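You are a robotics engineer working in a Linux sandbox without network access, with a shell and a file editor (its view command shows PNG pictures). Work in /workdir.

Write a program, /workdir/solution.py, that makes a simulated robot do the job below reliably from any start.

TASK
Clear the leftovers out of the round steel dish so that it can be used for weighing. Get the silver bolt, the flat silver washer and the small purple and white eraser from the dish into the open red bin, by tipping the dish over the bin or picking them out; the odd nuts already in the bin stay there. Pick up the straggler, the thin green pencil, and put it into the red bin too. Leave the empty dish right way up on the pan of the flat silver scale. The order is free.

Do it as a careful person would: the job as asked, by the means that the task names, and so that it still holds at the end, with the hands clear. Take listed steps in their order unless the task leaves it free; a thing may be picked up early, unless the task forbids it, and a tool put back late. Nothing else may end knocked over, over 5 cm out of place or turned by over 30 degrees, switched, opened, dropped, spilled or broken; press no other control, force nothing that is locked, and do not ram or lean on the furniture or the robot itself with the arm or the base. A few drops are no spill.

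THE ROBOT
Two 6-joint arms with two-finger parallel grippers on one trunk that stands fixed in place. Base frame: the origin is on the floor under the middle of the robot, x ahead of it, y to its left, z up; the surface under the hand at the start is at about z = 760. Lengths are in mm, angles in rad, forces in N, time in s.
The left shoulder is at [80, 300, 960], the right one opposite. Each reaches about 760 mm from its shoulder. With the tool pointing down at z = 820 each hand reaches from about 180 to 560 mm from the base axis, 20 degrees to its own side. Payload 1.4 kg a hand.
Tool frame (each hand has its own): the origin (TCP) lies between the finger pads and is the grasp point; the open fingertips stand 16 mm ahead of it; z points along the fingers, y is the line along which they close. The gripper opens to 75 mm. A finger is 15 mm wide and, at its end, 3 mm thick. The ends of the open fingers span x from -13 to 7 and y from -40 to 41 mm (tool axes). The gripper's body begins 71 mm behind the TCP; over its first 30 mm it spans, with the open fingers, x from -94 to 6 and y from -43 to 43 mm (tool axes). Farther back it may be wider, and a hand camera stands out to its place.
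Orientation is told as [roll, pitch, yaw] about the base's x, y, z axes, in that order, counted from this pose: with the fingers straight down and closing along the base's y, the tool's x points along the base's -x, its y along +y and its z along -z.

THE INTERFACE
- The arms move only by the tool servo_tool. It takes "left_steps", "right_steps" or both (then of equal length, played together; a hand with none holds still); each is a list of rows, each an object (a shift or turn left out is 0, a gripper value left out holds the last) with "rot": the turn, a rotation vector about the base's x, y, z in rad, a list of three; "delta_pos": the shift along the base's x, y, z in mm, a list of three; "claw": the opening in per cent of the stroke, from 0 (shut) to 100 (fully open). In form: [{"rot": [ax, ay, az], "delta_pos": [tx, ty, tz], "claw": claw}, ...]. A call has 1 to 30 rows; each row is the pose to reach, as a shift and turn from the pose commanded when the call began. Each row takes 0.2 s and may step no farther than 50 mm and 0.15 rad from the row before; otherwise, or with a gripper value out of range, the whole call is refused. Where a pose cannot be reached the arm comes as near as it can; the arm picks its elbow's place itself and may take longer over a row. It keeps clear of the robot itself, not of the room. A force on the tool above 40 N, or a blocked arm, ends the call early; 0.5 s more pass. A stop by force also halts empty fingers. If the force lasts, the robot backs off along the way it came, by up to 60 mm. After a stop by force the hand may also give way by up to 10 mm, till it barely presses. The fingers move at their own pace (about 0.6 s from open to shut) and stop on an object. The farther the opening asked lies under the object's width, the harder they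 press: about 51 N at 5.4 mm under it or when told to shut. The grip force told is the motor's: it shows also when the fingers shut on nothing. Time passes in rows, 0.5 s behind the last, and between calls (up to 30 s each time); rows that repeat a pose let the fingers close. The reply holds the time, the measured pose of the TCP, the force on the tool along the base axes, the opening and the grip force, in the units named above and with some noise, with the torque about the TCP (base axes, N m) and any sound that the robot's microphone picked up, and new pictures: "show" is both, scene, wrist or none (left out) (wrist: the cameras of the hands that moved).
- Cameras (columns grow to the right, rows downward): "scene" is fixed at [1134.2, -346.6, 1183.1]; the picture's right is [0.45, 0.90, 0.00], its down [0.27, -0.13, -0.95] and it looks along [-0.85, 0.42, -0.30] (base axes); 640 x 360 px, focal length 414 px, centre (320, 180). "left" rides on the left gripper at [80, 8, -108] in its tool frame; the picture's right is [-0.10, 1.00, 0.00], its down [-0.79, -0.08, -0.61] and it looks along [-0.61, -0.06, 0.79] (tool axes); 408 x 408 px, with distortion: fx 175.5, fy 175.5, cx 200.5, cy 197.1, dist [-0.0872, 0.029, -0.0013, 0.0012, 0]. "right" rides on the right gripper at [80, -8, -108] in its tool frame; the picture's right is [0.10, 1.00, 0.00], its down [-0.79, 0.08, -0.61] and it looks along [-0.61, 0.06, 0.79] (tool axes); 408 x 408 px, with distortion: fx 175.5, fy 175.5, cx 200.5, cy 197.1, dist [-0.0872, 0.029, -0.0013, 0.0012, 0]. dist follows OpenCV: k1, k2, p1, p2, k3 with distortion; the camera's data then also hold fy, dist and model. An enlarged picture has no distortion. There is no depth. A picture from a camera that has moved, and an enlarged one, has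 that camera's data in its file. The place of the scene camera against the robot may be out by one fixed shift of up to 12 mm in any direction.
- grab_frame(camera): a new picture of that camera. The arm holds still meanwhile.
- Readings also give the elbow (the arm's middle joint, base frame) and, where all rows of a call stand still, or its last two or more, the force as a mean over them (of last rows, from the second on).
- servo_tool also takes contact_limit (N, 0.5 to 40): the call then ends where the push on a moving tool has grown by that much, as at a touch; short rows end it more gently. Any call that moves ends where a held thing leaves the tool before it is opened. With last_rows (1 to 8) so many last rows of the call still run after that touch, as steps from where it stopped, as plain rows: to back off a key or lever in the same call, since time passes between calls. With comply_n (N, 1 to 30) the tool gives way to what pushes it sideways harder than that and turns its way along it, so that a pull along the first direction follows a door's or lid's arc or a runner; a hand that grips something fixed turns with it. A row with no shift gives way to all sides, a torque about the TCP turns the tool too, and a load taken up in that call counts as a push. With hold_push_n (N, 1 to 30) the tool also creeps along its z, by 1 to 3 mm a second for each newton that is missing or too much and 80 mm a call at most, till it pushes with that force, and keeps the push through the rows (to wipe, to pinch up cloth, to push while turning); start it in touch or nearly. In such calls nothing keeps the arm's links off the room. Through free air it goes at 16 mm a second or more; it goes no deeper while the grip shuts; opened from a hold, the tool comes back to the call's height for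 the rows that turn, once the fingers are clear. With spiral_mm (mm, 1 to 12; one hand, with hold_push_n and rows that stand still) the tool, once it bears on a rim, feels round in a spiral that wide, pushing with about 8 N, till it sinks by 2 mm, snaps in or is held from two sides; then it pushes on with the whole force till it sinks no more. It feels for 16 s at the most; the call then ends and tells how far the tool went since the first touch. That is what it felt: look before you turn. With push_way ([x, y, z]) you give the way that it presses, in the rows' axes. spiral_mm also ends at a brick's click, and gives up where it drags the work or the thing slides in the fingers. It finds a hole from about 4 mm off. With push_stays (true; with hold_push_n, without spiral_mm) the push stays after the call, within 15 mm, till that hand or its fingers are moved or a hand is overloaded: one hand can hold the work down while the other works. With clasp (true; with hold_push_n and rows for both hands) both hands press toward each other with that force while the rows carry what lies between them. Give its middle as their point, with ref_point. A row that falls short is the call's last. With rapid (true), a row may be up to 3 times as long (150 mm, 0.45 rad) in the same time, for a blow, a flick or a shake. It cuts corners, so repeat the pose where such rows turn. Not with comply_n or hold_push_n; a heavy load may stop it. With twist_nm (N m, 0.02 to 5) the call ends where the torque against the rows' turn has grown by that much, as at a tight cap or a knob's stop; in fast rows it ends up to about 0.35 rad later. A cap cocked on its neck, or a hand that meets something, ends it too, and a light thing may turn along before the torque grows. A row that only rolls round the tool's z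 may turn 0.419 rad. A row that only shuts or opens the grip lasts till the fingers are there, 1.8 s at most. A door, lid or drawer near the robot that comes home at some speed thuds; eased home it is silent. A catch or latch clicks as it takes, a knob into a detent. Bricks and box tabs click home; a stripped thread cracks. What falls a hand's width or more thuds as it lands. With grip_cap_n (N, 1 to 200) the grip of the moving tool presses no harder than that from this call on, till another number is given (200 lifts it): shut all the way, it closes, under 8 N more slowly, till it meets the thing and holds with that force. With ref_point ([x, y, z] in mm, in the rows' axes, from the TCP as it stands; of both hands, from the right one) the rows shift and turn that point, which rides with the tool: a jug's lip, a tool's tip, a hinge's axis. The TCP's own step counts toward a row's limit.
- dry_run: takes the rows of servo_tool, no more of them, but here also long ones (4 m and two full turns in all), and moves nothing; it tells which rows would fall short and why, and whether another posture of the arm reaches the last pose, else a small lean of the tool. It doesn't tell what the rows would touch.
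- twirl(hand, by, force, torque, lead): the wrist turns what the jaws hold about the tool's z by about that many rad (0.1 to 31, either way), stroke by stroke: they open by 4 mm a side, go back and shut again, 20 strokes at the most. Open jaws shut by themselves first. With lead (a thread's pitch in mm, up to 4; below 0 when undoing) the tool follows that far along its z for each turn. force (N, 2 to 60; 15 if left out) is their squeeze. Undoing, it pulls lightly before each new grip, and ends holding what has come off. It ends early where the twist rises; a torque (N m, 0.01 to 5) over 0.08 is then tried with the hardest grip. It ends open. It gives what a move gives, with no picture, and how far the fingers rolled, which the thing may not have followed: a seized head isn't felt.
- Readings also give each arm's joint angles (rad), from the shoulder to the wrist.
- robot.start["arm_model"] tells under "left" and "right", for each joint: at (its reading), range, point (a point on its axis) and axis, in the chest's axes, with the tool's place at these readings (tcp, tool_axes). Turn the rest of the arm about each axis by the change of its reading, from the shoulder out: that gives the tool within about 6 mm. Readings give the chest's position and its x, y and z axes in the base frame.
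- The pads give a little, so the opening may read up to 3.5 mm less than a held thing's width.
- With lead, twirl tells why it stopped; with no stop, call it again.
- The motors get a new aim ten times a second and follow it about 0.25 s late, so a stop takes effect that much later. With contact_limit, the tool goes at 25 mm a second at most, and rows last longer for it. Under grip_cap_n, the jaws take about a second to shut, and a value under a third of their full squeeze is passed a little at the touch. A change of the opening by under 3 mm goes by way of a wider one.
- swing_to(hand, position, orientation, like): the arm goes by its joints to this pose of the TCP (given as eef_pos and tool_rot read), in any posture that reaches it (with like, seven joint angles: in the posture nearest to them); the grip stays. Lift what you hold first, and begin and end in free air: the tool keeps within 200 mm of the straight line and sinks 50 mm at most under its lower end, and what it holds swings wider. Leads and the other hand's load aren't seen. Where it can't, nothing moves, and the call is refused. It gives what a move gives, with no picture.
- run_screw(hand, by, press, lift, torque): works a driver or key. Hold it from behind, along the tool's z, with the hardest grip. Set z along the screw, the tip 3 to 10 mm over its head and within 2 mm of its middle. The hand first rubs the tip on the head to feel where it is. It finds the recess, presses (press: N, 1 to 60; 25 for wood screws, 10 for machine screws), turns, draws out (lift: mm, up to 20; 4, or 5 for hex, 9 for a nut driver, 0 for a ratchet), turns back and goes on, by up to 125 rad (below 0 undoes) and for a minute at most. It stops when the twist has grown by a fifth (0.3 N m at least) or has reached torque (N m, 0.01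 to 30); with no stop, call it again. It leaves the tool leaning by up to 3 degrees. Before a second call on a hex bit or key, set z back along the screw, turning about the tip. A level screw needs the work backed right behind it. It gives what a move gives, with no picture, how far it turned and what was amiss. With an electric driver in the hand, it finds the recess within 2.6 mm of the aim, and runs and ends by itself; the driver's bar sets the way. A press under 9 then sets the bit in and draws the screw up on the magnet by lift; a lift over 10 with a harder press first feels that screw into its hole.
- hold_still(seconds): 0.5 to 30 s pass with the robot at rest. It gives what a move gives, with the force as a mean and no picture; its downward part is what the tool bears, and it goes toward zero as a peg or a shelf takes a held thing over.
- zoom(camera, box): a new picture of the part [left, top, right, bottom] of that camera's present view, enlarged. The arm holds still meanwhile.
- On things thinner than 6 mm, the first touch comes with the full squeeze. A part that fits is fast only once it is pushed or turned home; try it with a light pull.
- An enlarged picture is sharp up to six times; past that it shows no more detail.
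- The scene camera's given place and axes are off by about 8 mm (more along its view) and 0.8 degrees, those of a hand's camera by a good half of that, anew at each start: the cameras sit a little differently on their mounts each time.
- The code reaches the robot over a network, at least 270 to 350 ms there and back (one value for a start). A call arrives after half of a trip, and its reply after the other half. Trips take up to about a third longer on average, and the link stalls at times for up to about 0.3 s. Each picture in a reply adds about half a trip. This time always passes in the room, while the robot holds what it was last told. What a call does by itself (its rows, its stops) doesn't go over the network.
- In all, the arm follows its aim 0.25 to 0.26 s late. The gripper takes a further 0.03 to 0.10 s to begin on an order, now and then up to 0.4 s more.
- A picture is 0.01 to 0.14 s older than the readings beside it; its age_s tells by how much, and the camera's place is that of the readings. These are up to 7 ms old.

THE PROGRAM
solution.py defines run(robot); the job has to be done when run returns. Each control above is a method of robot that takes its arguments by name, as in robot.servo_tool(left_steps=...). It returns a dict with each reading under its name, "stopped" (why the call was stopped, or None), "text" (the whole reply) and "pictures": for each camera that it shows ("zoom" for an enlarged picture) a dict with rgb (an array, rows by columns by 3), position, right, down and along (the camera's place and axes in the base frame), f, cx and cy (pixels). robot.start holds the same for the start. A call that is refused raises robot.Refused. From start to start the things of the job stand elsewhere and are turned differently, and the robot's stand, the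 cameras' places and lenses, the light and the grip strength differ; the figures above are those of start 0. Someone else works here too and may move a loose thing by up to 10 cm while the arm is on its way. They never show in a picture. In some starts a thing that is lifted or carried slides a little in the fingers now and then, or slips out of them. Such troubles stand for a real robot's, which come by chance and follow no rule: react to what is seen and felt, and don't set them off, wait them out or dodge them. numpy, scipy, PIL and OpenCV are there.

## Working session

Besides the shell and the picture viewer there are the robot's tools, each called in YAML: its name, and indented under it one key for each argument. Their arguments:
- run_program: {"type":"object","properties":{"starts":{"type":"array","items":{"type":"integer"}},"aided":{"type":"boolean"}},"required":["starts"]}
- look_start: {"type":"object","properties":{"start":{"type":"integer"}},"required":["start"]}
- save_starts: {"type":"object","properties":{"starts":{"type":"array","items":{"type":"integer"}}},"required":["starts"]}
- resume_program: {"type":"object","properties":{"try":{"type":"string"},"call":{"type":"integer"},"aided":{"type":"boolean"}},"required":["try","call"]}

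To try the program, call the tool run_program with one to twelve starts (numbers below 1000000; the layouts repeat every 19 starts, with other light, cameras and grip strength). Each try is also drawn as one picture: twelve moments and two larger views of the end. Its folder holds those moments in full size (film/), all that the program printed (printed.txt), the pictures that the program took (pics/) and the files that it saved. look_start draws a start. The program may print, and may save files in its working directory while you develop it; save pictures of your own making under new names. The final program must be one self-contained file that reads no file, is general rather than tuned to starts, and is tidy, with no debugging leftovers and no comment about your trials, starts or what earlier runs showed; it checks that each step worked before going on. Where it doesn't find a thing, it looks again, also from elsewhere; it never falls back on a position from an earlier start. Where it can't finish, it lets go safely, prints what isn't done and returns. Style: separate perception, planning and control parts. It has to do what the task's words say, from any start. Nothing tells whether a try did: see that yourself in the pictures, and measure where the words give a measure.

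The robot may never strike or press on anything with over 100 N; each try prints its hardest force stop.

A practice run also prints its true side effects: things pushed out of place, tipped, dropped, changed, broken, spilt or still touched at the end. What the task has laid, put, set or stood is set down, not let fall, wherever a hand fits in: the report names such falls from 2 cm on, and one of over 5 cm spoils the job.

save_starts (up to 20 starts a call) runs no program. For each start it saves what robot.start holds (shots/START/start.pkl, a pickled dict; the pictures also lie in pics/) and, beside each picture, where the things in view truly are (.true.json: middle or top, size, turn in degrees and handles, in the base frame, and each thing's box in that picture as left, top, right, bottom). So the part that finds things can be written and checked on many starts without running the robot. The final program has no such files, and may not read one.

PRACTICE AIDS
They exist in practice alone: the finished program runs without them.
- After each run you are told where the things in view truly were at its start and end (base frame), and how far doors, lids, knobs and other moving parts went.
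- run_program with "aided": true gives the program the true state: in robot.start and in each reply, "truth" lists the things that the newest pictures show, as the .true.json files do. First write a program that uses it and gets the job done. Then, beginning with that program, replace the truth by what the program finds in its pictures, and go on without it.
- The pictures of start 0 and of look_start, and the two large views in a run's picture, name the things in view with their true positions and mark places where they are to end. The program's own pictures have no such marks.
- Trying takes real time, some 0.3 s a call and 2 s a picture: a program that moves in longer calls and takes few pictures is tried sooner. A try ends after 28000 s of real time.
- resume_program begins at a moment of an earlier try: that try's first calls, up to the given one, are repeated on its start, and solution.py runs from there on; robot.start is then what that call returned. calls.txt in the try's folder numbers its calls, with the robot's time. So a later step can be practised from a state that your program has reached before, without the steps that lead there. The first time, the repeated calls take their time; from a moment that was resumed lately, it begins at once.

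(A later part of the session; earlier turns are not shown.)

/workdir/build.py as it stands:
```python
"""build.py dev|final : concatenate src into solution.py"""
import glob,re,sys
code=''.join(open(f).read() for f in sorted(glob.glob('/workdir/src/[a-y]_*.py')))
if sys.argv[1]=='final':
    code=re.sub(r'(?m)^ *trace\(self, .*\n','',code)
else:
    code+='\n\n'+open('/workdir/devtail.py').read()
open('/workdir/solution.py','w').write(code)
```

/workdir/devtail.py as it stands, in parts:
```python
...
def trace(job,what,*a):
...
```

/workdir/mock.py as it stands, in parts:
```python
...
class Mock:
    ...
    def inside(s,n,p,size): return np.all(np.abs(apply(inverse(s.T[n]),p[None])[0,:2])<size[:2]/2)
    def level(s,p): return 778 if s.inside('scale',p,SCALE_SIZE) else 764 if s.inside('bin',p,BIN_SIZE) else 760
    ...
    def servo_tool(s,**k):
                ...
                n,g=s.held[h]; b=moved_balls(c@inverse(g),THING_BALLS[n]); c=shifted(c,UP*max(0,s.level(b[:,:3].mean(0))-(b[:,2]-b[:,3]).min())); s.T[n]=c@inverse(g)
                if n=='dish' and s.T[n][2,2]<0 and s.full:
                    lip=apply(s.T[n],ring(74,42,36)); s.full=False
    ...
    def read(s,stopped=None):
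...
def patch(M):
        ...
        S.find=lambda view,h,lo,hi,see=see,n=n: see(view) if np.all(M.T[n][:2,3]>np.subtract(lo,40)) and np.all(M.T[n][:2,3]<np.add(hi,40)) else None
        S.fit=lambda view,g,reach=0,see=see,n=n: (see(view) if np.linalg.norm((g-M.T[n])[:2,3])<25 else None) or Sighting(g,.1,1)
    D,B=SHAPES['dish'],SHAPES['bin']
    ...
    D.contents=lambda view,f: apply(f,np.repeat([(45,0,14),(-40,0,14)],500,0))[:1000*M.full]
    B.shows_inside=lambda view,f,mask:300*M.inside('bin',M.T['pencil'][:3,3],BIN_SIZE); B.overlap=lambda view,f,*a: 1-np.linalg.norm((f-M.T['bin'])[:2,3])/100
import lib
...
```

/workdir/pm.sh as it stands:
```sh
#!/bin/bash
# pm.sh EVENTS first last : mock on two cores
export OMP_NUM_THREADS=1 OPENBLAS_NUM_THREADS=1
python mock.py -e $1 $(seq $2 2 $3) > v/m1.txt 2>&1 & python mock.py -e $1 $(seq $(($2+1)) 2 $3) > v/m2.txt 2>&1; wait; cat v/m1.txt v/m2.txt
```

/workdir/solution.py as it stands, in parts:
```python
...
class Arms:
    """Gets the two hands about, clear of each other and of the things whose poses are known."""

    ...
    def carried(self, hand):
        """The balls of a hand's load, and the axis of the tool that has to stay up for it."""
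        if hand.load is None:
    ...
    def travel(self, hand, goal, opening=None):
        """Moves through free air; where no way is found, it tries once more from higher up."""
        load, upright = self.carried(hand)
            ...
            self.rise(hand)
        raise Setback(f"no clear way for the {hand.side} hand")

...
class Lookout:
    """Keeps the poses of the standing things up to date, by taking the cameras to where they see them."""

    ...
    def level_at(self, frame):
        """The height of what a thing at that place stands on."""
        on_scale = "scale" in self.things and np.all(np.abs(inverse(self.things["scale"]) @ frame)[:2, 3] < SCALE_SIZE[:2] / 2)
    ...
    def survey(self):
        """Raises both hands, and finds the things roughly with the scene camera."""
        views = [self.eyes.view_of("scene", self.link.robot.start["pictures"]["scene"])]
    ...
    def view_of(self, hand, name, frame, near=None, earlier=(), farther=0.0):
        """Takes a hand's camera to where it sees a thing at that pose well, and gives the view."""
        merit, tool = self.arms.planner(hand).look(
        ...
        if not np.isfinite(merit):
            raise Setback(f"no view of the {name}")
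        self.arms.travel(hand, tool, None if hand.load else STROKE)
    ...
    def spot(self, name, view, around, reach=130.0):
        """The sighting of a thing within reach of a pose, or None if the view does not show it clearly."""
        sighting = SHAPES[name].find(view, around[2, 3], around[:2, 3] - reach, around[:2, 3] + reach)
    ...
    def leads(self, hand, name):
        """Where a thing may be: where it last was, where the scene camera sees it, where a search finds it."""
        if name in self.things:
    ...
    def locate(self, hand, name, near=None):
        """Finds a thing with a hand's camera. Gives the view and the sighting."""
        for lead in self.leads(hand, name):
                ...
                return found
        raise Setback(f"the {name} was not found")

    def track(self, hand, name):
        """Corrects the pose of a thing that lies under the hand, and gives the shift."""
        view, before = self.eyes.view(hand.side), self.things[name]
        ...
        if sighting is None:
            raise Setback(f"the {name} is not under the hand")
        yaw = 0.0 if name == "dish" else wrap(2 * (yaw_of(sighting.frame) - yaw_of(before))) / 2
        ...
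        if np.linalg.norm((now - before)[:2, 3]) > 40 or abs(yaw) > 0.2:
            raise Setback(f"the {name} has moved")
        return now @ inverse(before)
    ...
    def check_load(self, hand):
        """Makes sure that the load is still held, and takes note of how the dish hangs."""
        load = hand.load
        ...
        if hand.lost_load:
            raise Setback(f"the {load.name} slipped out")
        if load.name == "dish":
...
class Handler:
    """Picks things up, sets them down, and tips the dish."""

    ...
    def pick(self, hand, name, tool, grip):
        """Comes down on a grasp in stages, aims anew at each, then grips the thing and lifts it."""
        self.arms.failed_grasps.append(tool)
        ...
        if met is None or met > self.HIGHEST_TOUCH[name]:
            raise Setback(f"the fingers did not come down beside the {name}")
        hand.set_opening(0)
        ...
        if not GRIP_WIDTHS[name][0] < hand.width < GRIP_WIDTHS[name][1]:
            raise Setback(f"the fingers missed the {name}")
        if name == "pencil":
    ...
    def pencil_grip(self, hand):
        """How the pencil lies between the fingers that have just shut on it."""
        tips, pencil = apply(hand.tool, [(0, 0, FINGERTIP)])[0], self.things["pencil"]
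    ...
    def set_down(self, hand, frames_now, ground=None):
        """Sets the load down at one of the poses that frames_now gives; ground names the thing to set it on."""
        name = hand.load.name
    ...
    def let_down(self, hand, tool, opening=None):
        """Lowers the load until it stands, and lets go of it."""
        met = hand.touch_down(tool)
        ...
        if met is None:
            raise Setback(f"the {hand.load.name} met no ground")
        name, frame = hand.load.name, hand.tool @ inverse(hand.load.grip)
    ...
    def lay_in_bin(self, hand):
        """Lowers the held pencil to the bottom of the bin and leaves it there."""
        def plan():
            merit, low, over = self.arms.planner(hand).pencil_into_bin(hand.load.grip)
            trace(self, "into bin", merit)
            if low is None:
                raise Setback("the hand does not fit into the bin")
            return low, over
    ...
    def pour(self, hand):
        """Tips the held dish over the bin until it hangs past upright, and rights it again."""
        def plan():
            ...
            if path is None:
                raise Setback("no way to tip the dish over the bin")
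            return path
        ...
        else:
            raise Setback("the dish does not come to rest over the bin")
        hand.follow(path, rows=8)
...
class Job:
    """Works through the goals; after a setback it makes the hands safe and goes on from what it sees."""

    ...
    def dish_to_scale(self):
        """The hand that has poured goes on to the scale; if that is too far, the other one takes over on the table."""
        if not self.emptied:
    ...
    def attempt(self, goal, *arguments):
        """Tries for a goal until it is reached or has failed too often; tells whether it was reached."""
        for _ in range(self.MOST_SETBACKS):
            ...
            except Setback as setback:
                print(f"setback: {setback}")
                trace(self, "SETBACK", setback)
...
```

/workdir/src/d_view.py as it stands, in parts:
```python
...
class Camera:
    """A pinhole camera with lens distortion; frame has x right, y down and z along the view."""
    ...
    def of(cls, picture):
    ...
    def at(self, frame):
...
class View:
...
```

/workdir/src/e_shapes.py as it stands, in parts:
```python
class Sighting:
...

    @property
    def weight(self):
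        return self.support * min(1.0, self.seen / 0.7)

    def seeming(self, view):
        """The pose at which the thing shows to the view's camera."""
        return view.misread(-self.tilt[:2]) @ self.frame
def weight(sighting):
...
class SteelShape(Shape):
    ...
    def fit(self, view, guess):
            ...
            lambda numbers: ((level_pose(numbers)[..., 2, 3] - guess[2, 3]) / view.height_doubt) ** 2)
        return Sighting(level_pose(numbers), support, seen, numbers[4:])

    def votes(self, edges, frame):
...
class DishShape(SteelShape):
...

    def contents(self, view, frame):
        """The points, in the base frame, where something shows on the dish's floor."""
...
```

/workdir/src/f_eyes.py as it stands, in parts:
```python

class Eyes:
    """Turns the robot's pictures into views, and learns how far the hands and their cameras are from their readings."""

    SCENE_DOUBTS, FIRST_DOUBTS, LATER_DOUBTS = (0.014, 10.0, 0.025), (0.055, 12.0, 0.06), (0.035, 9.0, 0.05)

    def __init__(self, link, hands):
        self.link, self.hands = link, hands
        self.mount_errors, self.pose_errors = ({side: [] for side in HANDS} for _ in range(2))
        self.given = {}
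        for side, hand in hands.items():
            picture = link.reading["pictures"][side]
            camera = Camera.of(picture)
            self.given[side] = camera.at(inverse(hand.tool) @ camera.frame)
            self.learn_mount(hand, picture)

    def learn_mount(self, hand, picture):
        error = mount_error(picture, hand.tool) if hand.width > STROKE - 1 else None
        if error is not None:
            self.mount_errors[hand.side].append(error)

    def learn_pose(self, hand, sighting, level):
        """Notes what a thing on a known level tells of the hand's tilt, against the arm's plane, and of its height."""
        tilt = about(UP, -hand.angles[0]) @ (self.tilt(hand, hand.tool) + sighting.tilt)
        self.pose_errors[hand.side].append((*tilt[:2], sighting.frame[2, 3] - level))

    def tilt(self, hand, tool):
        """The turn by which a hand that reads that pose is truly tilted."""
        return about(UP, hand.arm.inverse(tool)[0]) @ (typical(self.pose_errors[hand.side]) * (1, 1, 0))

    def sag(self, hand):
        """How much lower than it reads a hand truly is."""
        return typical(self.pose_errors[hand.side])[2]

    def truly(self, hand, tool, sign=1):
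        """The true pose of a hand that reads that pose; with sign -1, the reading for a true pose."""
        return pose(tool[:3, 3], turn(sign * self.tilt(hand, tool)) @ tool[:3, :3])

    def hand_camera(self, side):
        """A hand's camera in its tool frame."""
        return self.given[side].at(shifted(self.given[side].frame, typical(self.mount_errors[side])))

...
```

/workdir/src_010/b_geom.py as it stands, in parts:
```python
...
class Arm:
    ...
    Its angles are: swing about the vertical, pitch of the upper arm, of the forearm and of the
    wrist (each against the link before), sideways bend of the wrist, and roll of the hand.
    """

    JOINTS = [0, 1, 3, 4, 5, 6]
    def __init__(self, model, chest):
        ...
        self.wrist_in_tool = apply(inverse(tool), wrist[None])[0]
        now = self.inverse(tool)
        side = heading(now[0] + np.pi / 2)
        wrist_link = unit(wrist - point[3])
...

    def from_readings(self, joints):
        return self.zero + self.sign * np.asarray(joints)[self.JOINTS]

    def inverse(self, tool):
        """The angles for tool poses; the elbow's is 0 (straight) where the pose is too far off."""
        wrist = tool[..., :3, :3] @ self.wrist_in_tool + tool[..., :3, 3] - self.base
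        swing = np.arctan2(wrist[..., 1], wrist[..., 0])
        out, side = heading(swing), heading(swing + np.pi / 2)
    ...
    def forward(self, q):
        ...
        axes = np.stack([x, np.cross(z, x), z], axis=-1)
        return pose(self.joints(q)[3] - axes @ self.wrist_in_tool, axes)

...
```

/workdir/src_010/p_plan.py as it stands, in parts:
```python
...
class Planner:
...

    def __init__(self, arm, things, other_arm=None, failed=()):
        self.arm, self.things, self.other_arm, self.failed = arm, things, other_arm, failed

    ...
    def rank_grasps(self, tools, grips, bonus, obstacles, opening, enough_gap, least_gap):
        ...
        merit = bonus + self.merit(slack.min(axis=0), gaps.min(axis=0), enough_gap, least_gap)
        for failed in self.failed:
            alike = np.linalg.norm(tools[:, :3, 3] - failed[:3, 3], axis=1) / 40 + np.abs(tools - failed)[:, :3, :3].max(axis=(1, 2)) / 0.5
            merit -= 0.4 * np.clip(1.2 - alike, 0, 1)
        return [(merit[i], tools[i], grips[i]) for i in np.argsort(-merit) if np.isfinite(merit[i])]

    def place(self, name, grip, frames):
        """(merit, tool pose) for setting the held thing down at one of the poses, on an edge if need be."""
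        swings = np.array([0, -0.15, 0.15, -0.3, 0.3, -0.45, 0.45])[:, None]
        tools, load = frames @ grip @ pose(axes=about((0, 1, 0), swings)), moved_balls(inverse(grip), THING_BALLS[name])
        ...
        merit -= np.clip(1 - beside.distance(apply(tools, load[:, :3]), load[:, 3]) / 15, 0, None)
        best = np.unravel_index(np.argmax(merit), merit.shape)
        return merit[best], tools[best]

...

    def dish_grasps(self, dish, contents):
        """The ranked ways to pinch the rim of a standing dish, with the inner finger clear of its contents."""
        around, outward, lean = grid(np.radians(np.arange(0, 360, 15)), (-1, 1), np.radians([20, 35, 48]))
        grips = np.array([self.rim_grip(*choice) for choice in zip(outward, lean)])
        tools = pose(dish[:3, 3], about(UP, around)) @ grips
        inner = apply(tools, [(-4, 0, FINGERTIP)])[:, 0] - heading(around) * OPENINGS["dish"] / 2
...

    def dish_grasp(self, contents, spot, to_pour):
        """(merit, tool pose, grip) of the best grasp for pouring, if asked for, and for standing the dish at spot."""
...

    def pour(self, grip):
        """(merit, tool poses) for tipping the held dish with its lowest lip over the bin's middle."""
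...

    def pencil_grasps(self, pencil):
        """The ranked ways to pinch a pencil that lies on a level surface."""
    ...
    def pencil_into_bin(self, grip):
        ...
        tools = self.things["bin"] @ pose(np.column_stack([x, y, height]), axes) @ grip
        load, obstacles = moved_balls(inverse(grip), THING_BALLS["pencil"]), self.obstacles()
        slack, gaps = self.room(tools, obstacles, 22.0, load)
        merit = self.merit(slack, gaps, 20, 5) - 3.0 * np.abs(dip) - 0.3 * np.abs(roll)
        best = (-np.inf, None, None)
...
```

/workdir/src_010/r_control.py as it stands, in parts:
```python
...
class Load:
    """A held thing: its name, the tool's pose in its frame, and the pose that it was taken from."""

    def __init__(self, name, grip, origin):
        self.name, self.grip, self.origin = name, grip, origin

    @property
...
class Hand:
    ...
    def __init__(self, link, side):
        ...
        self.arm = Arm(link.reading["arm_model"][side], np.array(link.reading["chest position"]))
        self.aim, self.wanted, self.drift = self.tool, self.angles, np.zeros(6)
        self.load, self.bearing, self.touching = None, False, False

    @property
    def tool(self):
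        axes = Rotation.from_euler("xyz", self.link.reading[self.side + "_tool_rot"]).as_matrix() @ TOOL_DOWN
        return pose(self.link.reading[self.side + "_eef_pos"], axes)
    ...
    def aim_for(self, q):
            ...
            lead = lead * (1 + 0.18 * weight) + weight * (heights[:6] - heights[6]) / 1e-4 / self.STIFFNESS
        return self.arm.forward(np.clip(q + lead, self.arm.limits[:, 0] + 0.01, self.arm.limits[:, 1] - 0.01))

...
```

```bash
cd /workdir && python - <<'EOF'
def sub(f,a,b,n=1):
    s=open(f).read(); assert s.count(a)>=1,(f,a); open(f,'w').write(s.replace(a,b) if n==0 else s.replace(a,b,n))
def cut(f,a,b,new):
    s=open(f).read(); i=s.index(a); j=s.index(b,i) if b else len(s); open(f,'w').write(s[:i]+new+s[j:])
# ---- kinematics with the learnt tilt
f='src/b_geom.py'
sub(f,'''    wrist (each against the link before), sideways bend of the wrist, and roll of the hand.
    """''','''    wrist (each against the link before), sideways bend of the wrist, and roll of the hand.
    The hand is truly turned against its reading by tilt, given as if the arm pointed ahead.
    """''')
sub(f,'''        now = self.inverse(tool)
''','''        self.tilt = np.zeros(3)
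        now = self.inverse(tool)
''')
cut(f,'    def from_readings','    def inverse(self, tool):','''    def swung(self, tool):
        """The turn about the vertical from straight ahead to where the tool is."""
        away = tool[..., :3, 3] - self.base
        return about(UP, np.arctan2(away[..., 1], away[..., 0]))

    def true_pose(self, reading):
        return pose(reading[..., :3, 3], turn(self.swung(reading) @ self.tilt) @ reading[..., :3, :3])

    def reading_for(self, tool):
        return pose(tool[..., :3, 3], turn(self.swung(tool) @ -self.tilt) @ tool[..., :3, :3])

''')
sub(f,'''where the pose is too far off."""
''','''where the pose is too far off."""
        tool = self.reading_for(tool)
''')
sub(f,'return pose(self.joints(q)[3] - axes @ self.wrist_in_tool, axes)','return self.true_pose(pose(self.joints(q)[3] - axes @ self.wrist_in_tool, axes))')
# ---- control
f='src/r_control.py'
sub(f,'''    """A held thing: its name, the tool's pose in its frame, and the pose that it was taken from."""

    def __init__(self, name, grip, origin):
        self.name, self.grip, self.origin = name, grip, origin
''','''    """A held thing: its name, the tool's pose in its frame, and where it and the tool were when it was taken."""

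    def __init__(self, name, grip, origin, taken_at):
        self.name, self.grip, self.origin, self.taken_at = name, grip, origin, taken_at
''')
sub(f,'''        self.aim, self.wanted, self.drift = self.tool, self.angles, np.zeros(6)
''','''        self.aim, self.wanted, self.drift = self.reading, self.angles, np.zeros(6)
''')
sub(f,'''    def tool(self):
        axes =''','''    def reading(self):
        axes =''')
sub(f,'''    @property
    def angles(self):''','''    @property
    def tool(self):
        return self.arm.true_pose(self.reading)

    @property
    def angles(self):''')
sub(f,'''        return self.arm.forward(np.clip(q + lead, self.arm.limits[:, 0] + 0.01, self.arm.limits[:, 1] - 0.01))''',
'''        return self.arm.reading_for(self.arm.forward(np.clip(q + lead, self.arm.limits[:, 0] + 0.01, self.arm.limits[:, 1] - 0.01)))''')
open('src/f_eyes.py','w').write('''

class Eyes:
    """Turns the robot's pictures into views, and learns how far the hands and their cameras are from their readings."""

    SCENE_DOUBTS, FIRST_DOUBTS, LATER_DOUBTS = (0.014, 10.0, 0.025), (0.055, 12.0, 0.06), (0.035, 9.0, 0.05)

    def __init__(self, link, hands):
        self.link, self.hands = link, hands
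        self.mount_errors, self.sags, self.given = {side: [] for side in HANDS}, {}, {}
        for side, hand in hands.items():
            picture = link.reading["pictures"][side]
            camera = Camera.of(picture)
            self.given[side] = camera.at(inverse(hand.reading) @ camera.frame)
            self.learn_mount(hand, picture)

    def learn_mount(self, hand, picture):
        error = mount_error(picture, hand.reading) if hand.width > STROKE - 1 else None
        if error is not None:
            self.mount_errors[hand.side].append(error)

    def mount_shift(self, hand):
        return np.median(self.mount_errors[hand.side] or [np.zeros(3)], axis=0)

    def learn_pose(self, hand, sighting, level):
        """Corrects the hand's tilt and height by a clear sighting of a thing that stands on a known level."""
        share = 0.5 if hand.side in self.sags else 0.9
        hand.arm.tilt = hand.arm.tilt + share * sighting.tilt @ hand.arm.swung(hand.tool)
        self.sags[hand.side] = (1 - share) * self.sag(hand) + share * (sighting.frame[2, 3] - level)

    def sag(self, hand):
        """How much lower than it reads a hand truly is; things seem that much higher to it."""
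        return self.sags.get(hand.side, 0.0)

    def hand_camera(self, hand):
        """A hand's camera in its tool frame."""
        return self.given[hand.side].at(shifted(self.given[hand.side].frame, self.mount_shift(hand)))

    def view_of(self, name, picture, with_load=True):
        hand, camera = self.hands.get(name), Camera.of(picture)
        solids = [other.balls() for other in self.hands.values() if other is not hand]
        if hand is None:
            return View(picture, camera, np.vstack(solids), self.SCENE_DOUBTS)
        solids.append(moved_balls(hand.tool, hand.balls_in_view(with_load)))
        camera = camera.at(hand.tool @ shifted(inverse(hand.reading) @ camera.frame, self.mount_shift(hand)))
        return View(picture, camera, np.vstack(solids), self.LATER_DOUBTS if name in self.sags else self.FIRST_DOUBTS, hand.tool)

    def view(self, name, with_load=True):
        """A new view from the camera of that name."""
        picture = self.link.call("grab_frame", camera=name)["pictures"][name]
        if name in self.hands:
            self.learn_mount(self.hands[name], picture)
        return self.view_of(name, picture, with_load)
''')
f='src/e_shapes.py'
sub(f,'''        return Sighting(level_pose(numbers), support, seen, numbers[4:])
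''','''        frame = level_pose(numbers)
        steepness = unit(view.camera.place - frame[:3, 3] - UP * self.HEIGHT)[2]
        return Sighting(frame, support * np.clip(steepness / 0.2, 0, 1), seen, numbers[4:])
''')
# ---- planning
f='src/p_plan.py'
sub(f,'''other_arm=None, failed=()):
        self.arm, self.things, self.other_arm, self.failed = arm, things, other_arm, failed''','''other_arm=None, tried=()):
        self.arm, self.things, self.other_arm, self.tried = arm, things, other_arm, tried''')
cut(f,'        for failed in self.failed:','            merit -= 0.4','''        for tried in self.tried:
            alike = np.linalg.norm(tools[:, :3, 3] - tried[:3, 3], axis=1) / 40 + np.abs(tools - tried)[:, :3, :3].max(axis=(1, 2)) / 0.5
''')
sub(f,'''    def place(self, name, grip, frames):
        """(merit, tool pose) for setting the held thing down at one of the poses, on an edge if need be."""
''','''    def grasp(self, name, spot, for_bin=False, contents=()):
        """(merit, tool pose, grip) of the best grasp for taking a thing to the bin, if asked for, and then to spot."""
        best, onward = (-np.inf, None, None), {}
        after = Planner(self.arm, {other: frame for other, frame in self.things.items() if other != name})
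        for merit, tool, grip in self.dish_grasps(contents) if name == "dish" else self.pencil_grasps():
            if merit > best[0] and grip.tobytes() not in onward:
                onward[grip.tobytes()] = after.onward_merit(name, grip, spot, for_bin)
                best = max(best, (merit + onward[grip.tobytes()], tool, grip), key=lambda plan: plan[0])
        return best

    def onward_merit(self, name, grip, spot, for_bin):
        """How well a grip serves for what comes next. The pencil may lie a little off along its length."""
        if name == "pencil" and for_bin:
            return min(self.pencil_into_bin(shifted(grip, (off, 0, 0)))[0] for off in (-8, 8))
        placing = self.place(name, grip, all_round(spot))[0]
        return self.pour(grip)[0] + max(placing, -2.0) if for_bin else placing

    def place(self, name, grip, frames, near=None):
        """(merit, tool pose) for setting the held thing down at one of the poses, on an edge if need be."""
''')
sub(f,'''        best = np.unravel_index(np.argmax(merit), merit.shape)
''','''        detour = 0 if near is None else 0.003 * np.linalg.norm((tools - near)[..., :2, 3], axis=-1)
        best = np.unravel_index(np.argmax(merit - detour), merit.shape)
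''')
sub(f,'''    def dish_grasps(self, dish, contents):
        """The ranked ways to pinch the rim of a standing dish,''','''    def dish_grasps(self, contents):
        """The ranked ways to pinch the rim of the standing dish,''')
sub(f,'tools = pose(dish[:3, 3], about(UP, around)) @ grips','tools = pose(self.things["dish"][:3, 3], about(UP, around)) @ grips')
cut(f,'    def dish_grasp(self','    def pour(self','')
cut(f,'    def pencil_grasps(self','        load, obstacles = moved_balls(inverse(grip), THING_BALLS["pencil"])','''    def pencil_grasps(self):
        """The ranked ways to pinch the lying pencil."""
        along, flip, lean, side = grid((-30, -15, 0, 15, 30), (0, np.pi), np.radians([-20, -10, 0, 10, 20, 30, 40]),
                                       np.radians([-12, 0, 12]))
        axes = about((0, 1, 0), -lean) @ TOOL_DOWN
        grips = pose(along[:, None] * (1.0, 0, 0) - axes[:, :, 2] * FINGERTIP + UP * 1.0, axes)
        tools = self.things["pencil"] @ pose(axes=about(UP, flip) @ about((1, 0, 0), side)) @ grips
        bonus = -0.004 * np.abs(along) - 0.3 * np.abs(lean - 0.1) - 2.0 * np.abs(side)
        return self.rank_grasps(tools, grips, bonus, self.obstacles(), OPENINGS["pencil"], 16, 4)

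    def pencil_into_bin(self, grip):
        """(merit, tool pose low in the bin, tool pose over the bin) for the held pencil."""
        x, y, end, skew, dip, roll = grid((-16, 0, 16), (-14, -7, 0, 8), (-np.pi / 2, np.pi / 2), np.radians([-12, 0, 12]),
                                          np.radians([-20, -12, -6, 0, 6, 12, 20]), np.radians([-24, -12, 0, 12, 24]))
        axes = about(UP, end + skew) @ about((0, 1, 0), dip) @ about((1, 0, 0), roll)
        height = 6 + np.abs(np.sin(dip)) * PENCIL_LENGTH / 2
        tools = self.things["bin"] @ pose(np.column_stack([x, y, height]), axes) @ grip
''')
sub(f,'- 3.0 * np.abs(dip) - 0.3 * np.abs(roll)','- 2.0 * np.abs(dip) - 6.0 * dip ** 2 - 0.3 * np.abs(roll)')
EOF
cat > src/s_job.py <<'EOF'


class Arms:
    """Gets the two hands about, clear of each other and of the things whose poses are known."""

    def __init__(self, link, things):
        self.hands = {side: Hand(link, side) for side in HANDS}
        self.things, self.tried_grasps, self.keep_upright = things, [], True

    def other(self, hand):
        return next(other for other in self.hands.values() if other is not hand)

    def planner(self, hand, among_arms=False):
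        return Planner(hand.arm, self.things, self.other(hand).balls()[::3] if among_arms else None, self.tried_grasps)

    def carried(self, hand):
        """The balls of a hand's load, and the axis of the tool that has to stay up for it."""
        if hand.load is None:
            return None, None
        return hand.load.balls, inverse(hand.load.grip)[:3, 2] if hand.load.name == "dish" and self.keep_upright else None

    def travel(self, hand, goal, opening=None):
        """Moves through free air; where no way is found, it tries once more from higher up."""
        load, upright = self.carried(hand)
        for _ in range(2):
            way = self.planner(hand, True).way(hand.tool, goal, max(hand.width, opening or 0), load, upright)
            if way is not None:
                hand.follow(way, opening)
                return
            self.rise(hand)
        raise Setback(f"no clear way for the {hand.side} hand")

    def rise(self, hand):
        hand.follow(self.planner(hand).way_out(hand.tool, hand.width, self.carried(hand)[0]), rows=5)

    def park(self, *hands):
        for hand in hands or self.hands.values():
            parking = self.planner(hand).parking()
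            if gap(hand.tool, parking)[0] > 30:
                self.travel(hand, parking, STROKE)


# ======================================================================================
# The job
# ======================================================================================

class Lookout:
    """Keeps the poses of the standing things up to date, by taking the cameras to where they see them."""

    BENCH = ((-100, -500), (750, 720))
    GOOD = {"bin": 0.3, "dish": 0.68, "scale": 0.7, "pencil": 0.4}
    CLEAR = {"bin": 0.45, "scale": 0.8}
    DISTANCE = {"bin": 340.0, "dish": 250.0, "scale": 320.0, "pencil": 270.0}

    def __init__(self, link, arms, things):
        self.arms, self.things = arms, things
        self.eyes = Eyes(link, arms.hands)
        self.first_view = self.eyes.view_of("scene", link.reading["pictures"]["scene"])

    def level_at(self, frame):
        """The height of what a thing at that place stands on."""
        on_scale = "scale" in self.things and np.all(np.abs(inverse(self.things["scale"]) @ frame)[:2, 3] < SCALE_SIZE[:2] / 2)
        return TABLE + SCALE_SIZE[2] * on_scale

    def levelled(self, name, frame):
        return flat_pose(*frame[:2, 3], TABLE if name in ("bin", "scale") else self.level_at(frame), yaw_of(frame))

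    def survey(self):
        """Raises both hands, and finds the things roughly with the scene camera."""
        for hand in self.arms.hands.values():
            hand.slide(shifted(hand.tool, UP * max(TABLE + 245 - hand.tool[2, 3], 1)), 30)
        self.arms.park()
        views = [self.first_view, self.eyes.view("scene")]
        for name, shape in SHAPES.items():
            best = max((shape.find(view, TABLE, *self.BENCH) for view in views), key=weight)
            trace(self, "spot", name, best, views[1])
            if weight(best) > 0.8 * self.GOOD[name]:
                self.things[name] = flat_pose(*best.frame[:2, 3], TABLE, yaw_of(best.frame))

    def plan_view(self, hand, name, frame, near=None, earlier=(), farther=0.0):
        return self.arms.planner(hand).look(
            apply(frame, KEY_POINTS[name]), self.DISTANCE[name] + farther, self.eyes.hand_camera(hand), hand.balls_in_view(),
            hand.tool if near is None else near, *self.arms.carried(hand), earlier)

    def best_viewer(self, name):
        return max(self.arms.hands.values(), key=lambda hand: self.plan_view(hand, name, self.things[name])[0])

    def view_of(self, hand, name, frame, **how):
        """Takes a hand's camera to where it sees a thing at that pose well, and gives the view."""
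        self.arms.park(self.arms.other(hand))
        merit, tool = self.plan_view(hand, name, frame, **how)
        if not np.isfinite(merit):
            raise Setback(f"no view of the {name}")
        self.arms.travel(hand, tool, None if hand.load else STROKE)
        return self.eyes.view(hand.side)

    def spot(self, name, view, around, reach=130.0):
        """The sighting of a thing within reach of a pose, or None if the view does not show it clearly."""
        sighting = SHAPES[name].find(view, around[2, 3], around[:2, 3] - reach, around[:2, 3] + reach)
        trace(self, "spot", name, sighting, view)
        if weight(sighting) >= self.GOOD[name] and np.abs(sighting.frame - around)[:2, 3].max() < reach + 40:
            return sighting
        return None

    def leads(self, hand, name):
        """Where a thing may be: where it last was, where the scene camera sees it, where a search finds it."""
        if name in self.things:
            yield self.things[name]
        if hand.load is None:
            self.arms.park(hand)
        sighting = SHAPES[name].find(self.eyes.view("scene"), TABLE, *self.BENCH)
        if weight(sighting) > 0.6 * self.GOOD[name]:
            yield sighting.frame
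        for searcher in self.arms.hands.values() if hand.load is None else ():
            for place in self.arms.planner(searcher).search_places():
                sighting = self.spot(name, self.view_of(searcher, "scale", place, farther=40), place, 230)
                if sighting:
                    yield sighting.frame

    def inspect(self, hand, name, lead, near=None, earlier=()):
        """Looks at a place from up to three sides, until the thing shows well. Gives the view and the sighting, or None."""
        found, earlier = None, list(earlier)
        for tries in range(3):
            lead = self.levelled(name, lead)
            view = self.view_of(hand, name, lead, near=near, earlier=earlier)
            sighting = self.spot(name, view, shifted(lead, UP * self.eyes.sag(hand)))
            earlier.append(view.camera.place)
            if sighting:
                if sighting.weight > self.CLEAR.get(name, np.inf):
                    self.eyes.learn_pose(hand, sighting, lead[2, 3])
                    trace(self, "tilt", hand.side, np.degrees(hand.arm.tilt), self.eyes.sag(hand))
                found, lead = (view, sighting), sighting.frame
                self.things[name] = lead
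            if (sighting and sighting.seen > 0.7) or (found is None and tries == 1):
                break
        return found

    def locate(self, hand, name, **how):
        """Finds a thing with a hand's camera. Gives the view and the sighting."""
        for lead in self.leads(hand, name):
            found = self.inspect(hand, name, lead, **how)
            if found:
                return found
        raise Setback(f"the {name} was not found")

    def track(self, hand, name):
        """Corrects the pose of a thing that lies under the hand, and gives the shift."""
        view, before = self.eyes.view(hand.side), self.things[name]
        sighting, close = self.spot(name, view, before), SHAPES[name].near(view, before)
        trace(self, "spot", name, close, view)
        if weight(close) > max(0.9 * self.GOOD[name], weight(sighting) - 0.1):
            sighting = close
        if sighting is None:
            raise Setback(f"the {name} is not under the hand")
        yaw = 0.0 if name == "dish" else wrap(2 * (yaw_of(sighting.frame) - yaw_of(before))) / 2
        now = self.things[name] = flat_pose(*sighting.frame[:3, 3], yaw_of(before) + yaw)
        if np.linalg.norm((now - before)[:2, 3]) > 40 or abs(yaw) > 0.2:
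            raise Setback(f"the {name} has moved")
        return now @ inverse(before)

    def confirm(self, hand, name):
        """Looks past the load at the bin or the scale, and tells whether it shows where it is thought to be."""
        view, before = self.eyes.view(hand.side), self.things[name]
        sighting = SHAPES[name].near(view, before)
        trace(self, "spot", name, sighting, view)
        if sighting is None or sighting.support < self.GOOD[name] or sighting.seen < 0.3:
            return False
        distance, angle = gap(sighting.frame, before)
        trace(self, "confirm", name, distance, angle)
        if distance > 35 or angle > 0.15:
            return False
        if sighting.weight > self.CLEAR[name] and sighting.seen > 0.65:
            self.things[name] = sighting.frame
        return True

    def check_load(self, hand):
        """Makes sure that the load is still held, and takes note of how the dish hangs."""
        load = hand.load
        trace(self, "hold", load.name, hand.width)
        if hand.lost_load:
            raise Setback(f"the {load.name} slipped out")
        if load.name == "dish":
            grip, support = SHAPES["dish"].fit_held(self.eyes.view(hand.side, False), load.grip)
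            trace(self, "held", support, load.grip, grip)
            if support > 0.6:
                load.grip = grip

    def dish_contents(self, hand):
        """The points where something shows on the floor of the standing dish."""
        view, sighting = self.locate(hand, "dish")
        contents = SHAPES["dish"].contents(view, sighting.seeming(view))
        trace(self, "contents", len(contents))
        return apply(inverse(view.misread(-sighting.tilt[:2])), contents)

    def shows_in_bin(self, hand, name):
        """Whether the pencil's green or the eraser's purple shows in the bin, seen from up to three sides."""
        earlier = []
        for _ in range(3):
            view, sighting = self.locate(hand, "bin", earlier=earlier)
            count = SHAPES["bin"].shows_inside(view, sighting.seeming(view), view.green > 0.085 if name == "pencil" else view.purple)
            trace(self, "in bin", name, count)
            if count >= 15:
                return True
            earlier.append(view.camera.place)
        return False


class Handler:
    """Picks things up, sets them down, and tips the dish."""

    HIGHEST_TOUCH = {"dish": 15.0, "pencil": 28.0}

    def __init__(self, arms, lookout, things):
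        self.arms, self.lookout, self.things = arms, lookout, things

    def pick(self, hand, name, tool, grip):
        """Comes down on a grasp in stages, aims anew at each, then grips the thing and lifts it."""
        self.arms.tried_grasps.append(tool)
        self.arms.travel(hand, hover_over(tool, Planner.HOVERS[0]), OPENINGS[name])
        for height in Planner.HOVERS:
            for _ in range(3):
                hand.settle(hover_over(tool, height), 4.0)
                before, tool = tool, self.lookout.track(hand, name) @ tool
                if gap(before, tool)[0] < height / 6:
                    break
        if name == "pencil":
            hand.slide(hover_over(tool, 22), 12)
            hand.settle(shifted(tool, UP * 18))
        else:
            hand.settle(hover_over(tool, 34), 3.0)
            hand.slide(hover_over(tool, 8), 8)
        met = hand.touch_down(tool)
        trace(self, "down", name, tool)
        hand.ease()
        if met is None or met > self.HIGHEST_TOUCH[name]:
            raise Setback(f"the fingers did not come down beside the {name}")
        hand.set_opening(0)
        trace(self, "shut", name, hand.width)
        if not GRIP_WIDTHS[name][0] < hand.width < GRIP_WIDTHS[name][1]:
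            raise Setback(f"the fingers missed the {name}")
        if name == "pencil":
            grip = self.pencil_grip(hand)
        hand.load, hand.bearing = Load(name, grip, self.things.pop(name), hand.tool), True
        hand.slide(shifted(tool, UP * LIFT), 12)
        self.lookout.check_load(hand)

    def pencil_grip(self, hand):
        """How the pencil lies between the fingers that have just shut on it."""
        tips, pencil = apply(hand.tool, [(0, 0, FINGERTIP)])[0], self.things["pencil"]
        sighting = self.lookout.spot("pencil", self.lookout.eyes.view(hand.side), shifted(pencil, UP * (tips[2] - pencil[2, 3])))
        across = hand.tool[:3, 1]
        along = unit(np.cross(across, UP))
        middle = tips + along * np.clip(((sighting.frame if sighting else pencil)[:3, 3] - tips) @ along, -50, 50)
        return inverse(pose(middle, np.column_stack([along, across, np.cross(along, across)]))) @ hand.tool

    def set_down(self, hand, frames_now, ground=None):
        """Sets the load down at one of the poses that frames_now gives; ground names the thing to set it on."""
        def plan(near=None):
            merit, tool = self.arms.planner(hand).place(hand.load.name, hand.load.grip, frames_now(), near)
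            trace(self, "place", merit)
            if not np.isfinite(merit):
                raise Setback(f"the {hand.side} hand cannot set the {hand.load.name} down there")
            return tool

        tool = plan()
        for _ in range(4):
            self.arms.travel(hand, shifted(tool, UP * 45))
            self.lookout.check_load(hand)
            if ground and not self.lookout.confirm(hand, ground):
                self.lookout.locate(hand, ground)
                ground = None
            tool = plan(tool)
            distance, angle = gap(hand.tool, shifted(tool, UP * 45))
            if distance < 40 and angle < 0.35:
                break
        else:
            raise Setback(f"the place for the {hand.load.name} keeps changing")
        hand.slide(shifted(tool, UP * 25))
        hand.settle(shifted(tool, UP * 25), 3.0)
        self.let_down(hand, tool)
        hand.slide(hover_over(hand.tool, 55), 12)

    def let_down(self, hand, tool, opening=None, deepest=40.0):
        """Lowers the load until it stands, and lets go of it."""
        met = hand.touch_down(tool, deepest)
        trace(self, "met", met)
        if met is None:
            raise Setback(f"the {hand.load.name} met no ground")
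        name, frame = hand.load.name, hand.tool @ inverse(hand.load.grip)
        self.things[name] = self.lookout.levelled(name, frame)
        hand.release(opening or OPENINGS[name])

    def lay_in_bin(self, hand):
        """Lowers the held pencil to the bottom of the bin and leaves it there."""
        def plan():
            merit, low, over = self.arms.planner(hand).pencil_into_bin(hand.load.grip)
            trace(self, "into bin", merit)
            if low is None:
                raise Setback("the hand does not fit into the bin")
            return low, over

        for _ in range(2):
            self.lookout.locate(hand, "bin", near=plan()[1])
            low, over = plan()
            self.arms.travel(hand, over)
            hand.settle(over)
            before = self.things["bin"]
            if self.lookout.confirm(hand, "bin"):
                low = self.things["bin"] @ inverse(before) @ low
                break
        self.lookout.check_load(hand)
        hand.follow(blend(over, shifted(low, UP * 28), 12), rows=6)
        self.let_down(hand, low, 22.0)
        hand.follow(blend(hand.tool, over, 12), rows=7)

    def pour(self, hand):
        """Tips the held dish over the bin until it hangs past upright, and rights it again."""
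        located = False
        for _ in range(5):
            grip, bin_frame = hand.load.grip, self.things["bin"]
            merit, path = self.arms.planner(hand).pour(grip)
            trace(self, "pour", merit)
            if path is None:
                raise Setback("no way to tip the dish over the bin")
            self.arms.travel(hand, path[0])
            hand.settle(path[0], 4.0)
            self.lookout.check_load(hand)
            if not self.lookout.confirm(hand, "bin") and not located:
                located = self.lookout.locate(hand, "bin")
            elif gap(grip, hand.load.grip)[1] < 0.12 and gap(bin_frame, self.things["bin"])[0] < 15:
                break
        else:
            raise Setback("the dish does not come to rest over the bin")
        hand.follow(path, rows=8)
        hand.follow(path[-1:].repeat(4, axis=0))
        trace(self, "poured")
        hand.follow(path[::-2], rows=12)
        self.lookout.check_load(hand)

    def put_back(self, hand):
        """Sets the load down where it came from, if need be just as it was taken."""
        load = hand.load
        frames = all_round(load.origin[:3, 3]) if load.name == "dish" else load.origin[None]
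        if np.isfinite(self.arms.planner(hand).place(load.name, load.grip, frames)[0]):
            self.set_down(hand, lambda: frames)
            return
        self.arms.travel(hand, shifted(load.taken_at, UP * LIFT))
        hand.slide(shifted(load.taken_at, UP * 30))
        self.let_down(hand, shifted(load.taken_at, UP * 15), deepest=60.0)
        self.arms.rise(hand)

    def make_safe(self, hand):
        """Leaves the hand empty and in free air."""
        if hand.lost_load:
            self.things[hand.load.name] = self.lookout.levelled(hand.load.name, hand.tool @ inverse(hand.load.grip))
            hand.load = None
        if hand.load is None and hand.width < 20:
            hand.release(OPENINGS["dish"])
        if hand.tool[2, 3] < TABLE + 140:
            self.arms.rise(hand)
        if hand.load is not None:
            self.put_back(hand)

    def let_go(self):
        """The last resort: lowers what a hand still holds straight down until it stands."""
        for hand in self.arms.hands.values():
            if hand.load is not None and not hand.lost_load:
                self.let_down(hand, hand.tool, deepest=hand.tool[2, 3] - TABLE + 20)
                self.arms.rise(hand)


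class Job:
    """Works through the goals; after a setback it makes the hands safe and goes on from what it sees."""

    MOST_SETBACKS = 8
    EASY, FAIR = -1.2, -1.5
    MOST_OFF_PAN, MOST_SPECKS = 25.0, 200

    def __init__(self, robot):
        self.link, self.things = Link(robot), {}
        self.arms = Arms(self.link, self.things)
        self.lookout = Lookout(self.link, self.arms, self.things)
        self.handler = Handler(self.arms, self.lookout, self.things)
        self.left = self.arms.hands["left"]
        self.emptied = self.placed = self.pencil_laid = self.upset = False
        self.free_spot, self.pours, self.placings = None, 0, 0

    def pan(self):
        return apply(self.things["scale"], SCALE_PAN[None])[0]

    def in_bin(self, frame):
        return np.all(np.abs(inverse(self.things["bin"]) @ frame)[:2, 3] < BIN_SIZE[:2] / 2)

    # ---- taking things ----

    def plan_grasp(self, hand, name, spot, for_bin=False):
        """Looks at a thing, and plans the grasp for what is to be done with it."""
        if name == "dish":
            contents = self.lookout.dish_contents(hand)
        else:
            contents = ()
            self.lookout.locate(hand, name)
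        plan = self.arms.planner(hand).grasp(name, spot, for_bin, contents)
        trace(self, "plan", hand.side, name, plan[0])
        return plan

    def take(self, hand, name, plan):
        _, tool, grip = plan
        if tool is None:
            raise Setback(f"the {name} is out of the {hand.side} hand's reach")
        if name == "dish" and self.lookout.level_at(self.things[name]) == TABLE:
            self.free_spot = self.things[name][:3, 3]
        self.placed &= name != "dish"
        self.handler.pick(hand, name, tool, grip)

    def take_for(self, name, spot_now):
        """Whichever hand can best set a thing down at a spot takes it; gives that hand."""
        hand = max(self.arms.hands.values(), key=lambda hand: self.arms.planner(hand).grasp(name, spot_now())[0])
        self.lookout.locate(hand, "scale")
        self.take(hand, name, self.plan_grasp(hand, name, spot_now()))
        return hand

    def bring_closer(self, name):
        """Moves a thing to where the dish has stood; only the left hand reaches the bin, and it reaches there too."""
        self.handler.set_down(self.take_for(name, lambda: self.free_spot), lambda: all_round(self.free_spot))

    def is_far(self, name):
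        return self.free_spot is not None and np.linalg.norm((self.things[name][:3, 3] - self.free_spot)[:2]) > 60

    # ---- the pencil ----

    def bin_pencil(self, only_if_easy=False):
        """Puts the pencil into the bin until it is seen there."""
        while not (self.pencil_laid and self.lookout.shows_in_bin(self.left, "pencil")):
            if not self.pencil_laid:
                self.lookout.locate(self.left, "bin")
            self.pencil_laid = False
            plan = self.plan_grasp(self.left, "pencil", None, True)
            if self.in_bin(self.things["pencil"]) or (only_if_easy and plan[0] < self.EASY):
                return
            if plan[0] < self.FAIR and self.placed and self.is_far("pencil"):
                self.bring_closer("pencil")
                plan = self.plan_grasp(self.left, "pencil", None, True)
            self.take(self.left, "pencil", plan)
            self.handler.lay_in_bin(self.left)
            self.pencil_laid = True
            if only_if_easy:
                return

    # ---- the dish ----

    def empty_dish(self):
        self.lookout.locate(self.left, "bin")
        if "scale" not in self.things or not self.lookout.inspect(self.left, "scale", self.things["scale"]):
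            self.lookout.locate(self.arms.hands["right"], "scale")
        self.arms.keep_upright = True
        plan = self.plan_grasp(self.left, "dish", self.pan(), True)
        if plan[1] is None and self.is_far("dish"):
            self.bring_closer("dish")
            plan = self.plan_grasp(self.left, "dish", self.pan(), True)
        self.take(self.left, "dish", plan)
        self.handler.pour(self.left)
        self.emptied, self.arms.keep_upright, self.pours = True, False, self.pours + 1

    def move_dish(self):
        """The hand that has poured goes on to the scale; if that is too far, the other one takes over on the table."""
        if not self.emptied:
            self.empty_dish()
            if self.arms.planner(self.left).place("dish", self.left.load.grip, all_round(self.pan()))[0] < self.FAIR:
                self.handler.set_down(self.left, lambda: all_round(self.free_spot))
        if not self.placed:
            hand = self.left if self.left.load else self.take_for("dish", self.pan)
            self.handler.set_down(hand, lambda: all_round(self.pan()), "scale")
            self.placed, self.placings = True, self.placings + 1

    def settle_dish(self):
        """Does what is left to do with the dish, and checks that it stands on the pan with nothing in it."""
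        self.move_dish()
        hand = self.lookout.best_viewer("scale")
        view, _ = self.lookout.locate(hand, "scale")
        sighting = self.lookout.spot("dish", view, pose(self.pan()))
        contents = self.lookout.dish_contents(hand)
        off_pan = np.linalg.norm(((sighting.frame if sighting else self.things["dish"])[:3, 3] - self.pan())[:2])
        trace(self, "off pan", off_pan)
        if off_pan > self.MOST_OFF_PAN + 8 * (self.placings > 1):
            self.placed = False
            raise Setback("the dish is not on the middle of the pan")
        if len(contents) > self.MOST_SPECKS:
            self.emptied = self.pours > 2
            raise Setback("something still shows in the dish")

    # ---- the whole ----

    def check_bin(self):
        if not self.lookout.shows_in_bin(self.left, "eraser"):
            print("not done: the eraser does not show in the bin")

    def attempt(self, goal, *arguments):
        """Tries for a goal until it is reached or has failed too often; tells whether it was reached."""
        for _ in range(self.MOST_SETBACKS):
            try:
                for hand in self.arms.hands.values() if self.upset else ():
                    self.handler.make_safe(hand)
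                self.upset = False
                goal(*arguments)
                return True
            except Setback as setback:
                print(f"setback: {setback}")
                trace(self, "SETBACK", setback)
                self.upset = True
        return False

    def do(self):
        self.attempt(self.lookout.survey)
        self.attempt(self.bin_pencil, True)
        self.attempt(self.move_dish)
        if not self.attempt(self.bin_pencil):
            print("not done: the pencil is not in the bin")
        if not self.attempt(self.settle_dish):
            print("not done: the dish is not empty" if self.placed else "not done: the dish is not on the scale")
        self.attempt(self.check_bin)
        if not self.attempt(self.arms.park):
            self.upset = False
            self.attempt(self.handler.let_go)


def run(robot):
    Job(robot).do()
EOF
python - <<'EOF'
def sub(f,a,b,n=1):
    s=open(f).read(); assert s.count(a)>=1,(f,a); open(f,'w').write(s.replace(a,b) if n==0 else s.replace(a,b,n))
sub('/workdir/mock.py',"B.shows_inside=lambda view,f,mask:300*M.inside('bin',M.T['pencil'][:3,3],BIN_SIZE); ","B.shows_inside=lambda view,f,mask:300*(M.inside('bin',M.T['pencil'][:3,3],BIN_SIZE) if mask.dtype==bool else not M.full); ")
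sub('/workdir/mock.py',"        S.fit=lambda","        S.near=lambda")
sub('/workdir/mock.py',"if n=='dish' and s.T[n][2,2]<0 and s.full:","if n=='dish' and s.T[n][2,2]>.9 and 'stuck2' in s.ev: s.ev.remove('stuck2')\n                if n=='dish' and s.T[n][2,2]<0 and 'stuck' in s.ev: s.ev.remove('stuck'); s.ev.add('stuck2')\n                if n=='dish' and s.T[n][2,2]<0 and s.full and 'stuck2' not in s.ev:")
EOF
./pm.sh none 0 18
```

```text
0 ok 169s/7 
2 ok 204s/8 
4 ok 160s/13 
6 ok 168s/7 
8 ok 234s/7 
10 ok 165s/10 
12 ok 219s/18 [('fall pencil 17', 1)]
14 ok 169s/12 [('fall pencil 17', 1)]
16 ok 184s/13 [('fall pencil 17', 1)]
18 ok 171s/9 
1 ok 154s/8 
3 ok 166s/6 
5 ok 209s/7 
7 ok 163s/11 
9 ok 162s/10 [('fall pencil 17', 1)]
11 ok 166s/8 
13 ok 168s/14 
15 ok 157s/13 
17 ok 271s/17 [('fall pencil 17', 1)]
```

```bash
cd /workdir && python - <<'EOF'
def cut(f,a,b,new):
    s=open(f).read(); i=s.index(a); j=s.index(b,i) if b else len(s); open(f,'w').write(s[:i]+new+s[j:])
def sub(f,a,b,n=1):
    s=open(f).read(); assert s.count(a)>=1,(f,a); open(f,'w').write(s.replace(a,b) if n==0 else s.replace(a,b,n))
f='src/s_job.py'
cut(f,'    def bin_pencil(','    # ---- the dish ----','''    def move_pencil(self, only_if_easy=False):
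        """A pencil that lies awkwardly waits until the dish has made room for laying it closer."""
        self.lookout.locate(self.left, "bin")
        plan = self.plan_grasp(self.left, "pencil", None, True)
        if self.in_bin(self.things["pencil"]):
            self.pencil_seen = True
        elif plan[0] >= self.EASY or not only_if_easy:
            if plan[0] < self.FAIR and self.placed and self.is_far("pencil"):
                self.bring_closer("pencil")
                plan = self.plan_grasp(self.left, "pencil", None, True)
            self.take(self.left, "pencil", plan)
            self.handler.lay_in_bin(self.left)
            self.pencil_laid = True

    def settle_pencil(self):
        """Does what is left to do with the pencil, and checks that it shows in the bin."""
        if not self.pencil_laid:
            self.move_pencil()
        self.pencil_laid = False
        if not (self.pencil_seen or self.lookout.shows_in_bin(self.left, "pencil")):
            raise Setback("the pencil does not show in the bin")

''')
sub(f,'self.pencil_laid = self.upset','self.pencil_laid = self.pencil_seen = self.upset')
sub(f,'self.attempt(self.bin_pencil, True)','self.attempt(self.move_pencil, True)')
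sub(f,'self.attempt(self.bin_pencil):','self.attempt(self.settle_pencil):')
EOF
for e in slipdish,slippencil movedish,movepencil,swingdish movebin,movescale; do echo "== $e"; ./pm.sh $e 0 18 | sed -e "s/('fall pencil 17', 1)//; s/, 1)/)/g" | cut -c1-230; done
```

```text
== slipdish,slippencil
0 ok 258s/13 [('fall pencil 36'), ('the pencil slipped out'), ('fall dish 36'), ('the dish slipped out')]
2 ok 280s/13 [('fall pencil 36'), ('the pencil slipped out'), ('fall dish 36'), ('the dish slipped out')]
4 ok 233s/23 [('fall pencil 36'), ('the pencil slipped out'), ('fall dish 36'), ('the dish slipped out')]
6 ok 246s/13 [('fall pencil 36'), ('the pencil slipped out'), ('fall dish 36'), ('the dish slipped out')]
8 ok 334s/11 [('fall dish 36'), ('the dish slipped out'), ('fall pencil 36'), ('the pencil slipped out')]
10 ok 244s/26 [('fall pencil 36'), ('the pencil slipped out'), ('fall dish 36'), ('the dish slipped out')]
12 ok 295s/25 [('fall dish 36'), ('the dish slipped out'), ('fall pencil 36'), ('the pencil slipped out'), ]
14 ok 255s/28 [('fall pencil 36'), ('the pencil slipped out'), ('fall dish 31'), ('the dish slipped out'), ]
16 ok 308s/28 [('fall dish 36'), ('the dish slipped out'), ('fall pencil 36'), ('the pencil slipped out'), ]
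18 ok 242s/16 [('fall pencil 36'), ('the pencil slipped out'), ('fall dish 36'), ('the dish slipped out')]
1 ok 230s/16 [('fall pencil 36'), ('the pencil slipped out'), ('fall dish 36'), ('the dish slipped out')]
3 ok 247s/13 [('fall pencil 36'), ('the pencil slipped out'), ('fall dish 36'), ('the dish slipped out')]
5 ok 290s/12 [('fall pencil 36'), ('the pencil slipped out'), ('fall dish 36'), ('the dish slipped out')]
7 ok 233s/21 [('fall pencil 36'), ('the pencil slipped out'), ('fall dish 36'), ('the dish slipped out')]
9 ok 238s/18 [('fall pencil 36'), ('the pencil slipped out'), , ('fall dish 36'), ('the dish slipped out')]
11 ok 239s/15 [('fall pencil 36'), ('the pencil slipped out'), ('fall dish 36'), ('the dish slipped out')]
13 ok 237s/28 [('fall pencil 36'), ('the pencil slipped out'), ('fall dish 36'), ('the dish slipped out')]
15 ok 239s/31 [('fall pencil 36'), ('the pencil slipped out'), ('fall dish 36'), ('the dish slipped out'), ]
17 ok 348s/22 [('fall dish 36'), ('the dish slipped out'), ('fall pencil 36'), ('the pencil slipped out'), ]
== movedish,movepencil,swingdish
0 ok 268s/11 [('the pencil has moved'), ('the dish has moved')]
2 ok 252s/11 [('the pencil has moved'), ('the dish has moved')]
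4 ok 233s/16 [('the pencil has moved')]
6 ok 261s/14 [('the pencil has moved'), ('the dish has moved')]
8 ok 283s/10 [('the dish has moved'), ('the pencil has moved')]
10 ok 210s/18 [('the pencil has moved')]
12 ok 197s/14 [('the pencil has moved')]
14 ok 273s/28 [('the pencil has moved'), ('the dish has moved'), ]
16 ok 244s/22 [('the dish has moved'), ]
18 ok 253s/23 [('the pencil has moved'), ('the dish has moved')]
1 ok 219s/11 [('the pencil has moved')]
3 ok 261s/10 [('the pencil has moved'), ('the dish has moved')]
5 ok 232s/9 [('the pencil has moved')]
7 ok 221s/19 [('the pencil has moved')]
9 ok 263s/21 [('the pencil has moved'), ('the dish has moved')]
11 ok 261s/14 [('the pencil has moved'), ('the dish has moved')]
13 ok 198s/24 [('the pencil has moved'), ('the dish has moved')]
15 ok 181s/24 [('the pencil has moved'), ]
17 ok 287s/22 [('the dish has moved'), ]
== movebin,movescale
0 ok 166s/8 
2 ok 223s/9 
4 ok 186s/15 
6 ok 181s/8 
8 ok 253s/10 
10 ok 181s/13 
12 ok 235s/22 
14 ok 174s/14 []
16 ok 193s/17 []
18 ok 178s/12 
1 ok 176s/9 
3 ok 182s/8 
5 ok 231s/9 
7 ok 172s/13 
9 ok 181s/12 []
11 ok 171s/10 
13 ok 183s/18 
15 ok 165s/16 
17 ok 278s/20 []
```

```bash
cd /workdir && python build.py dev && python -c "import ast;ast.parse(open('solution.py').read())"
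```

```text
(no output)
```

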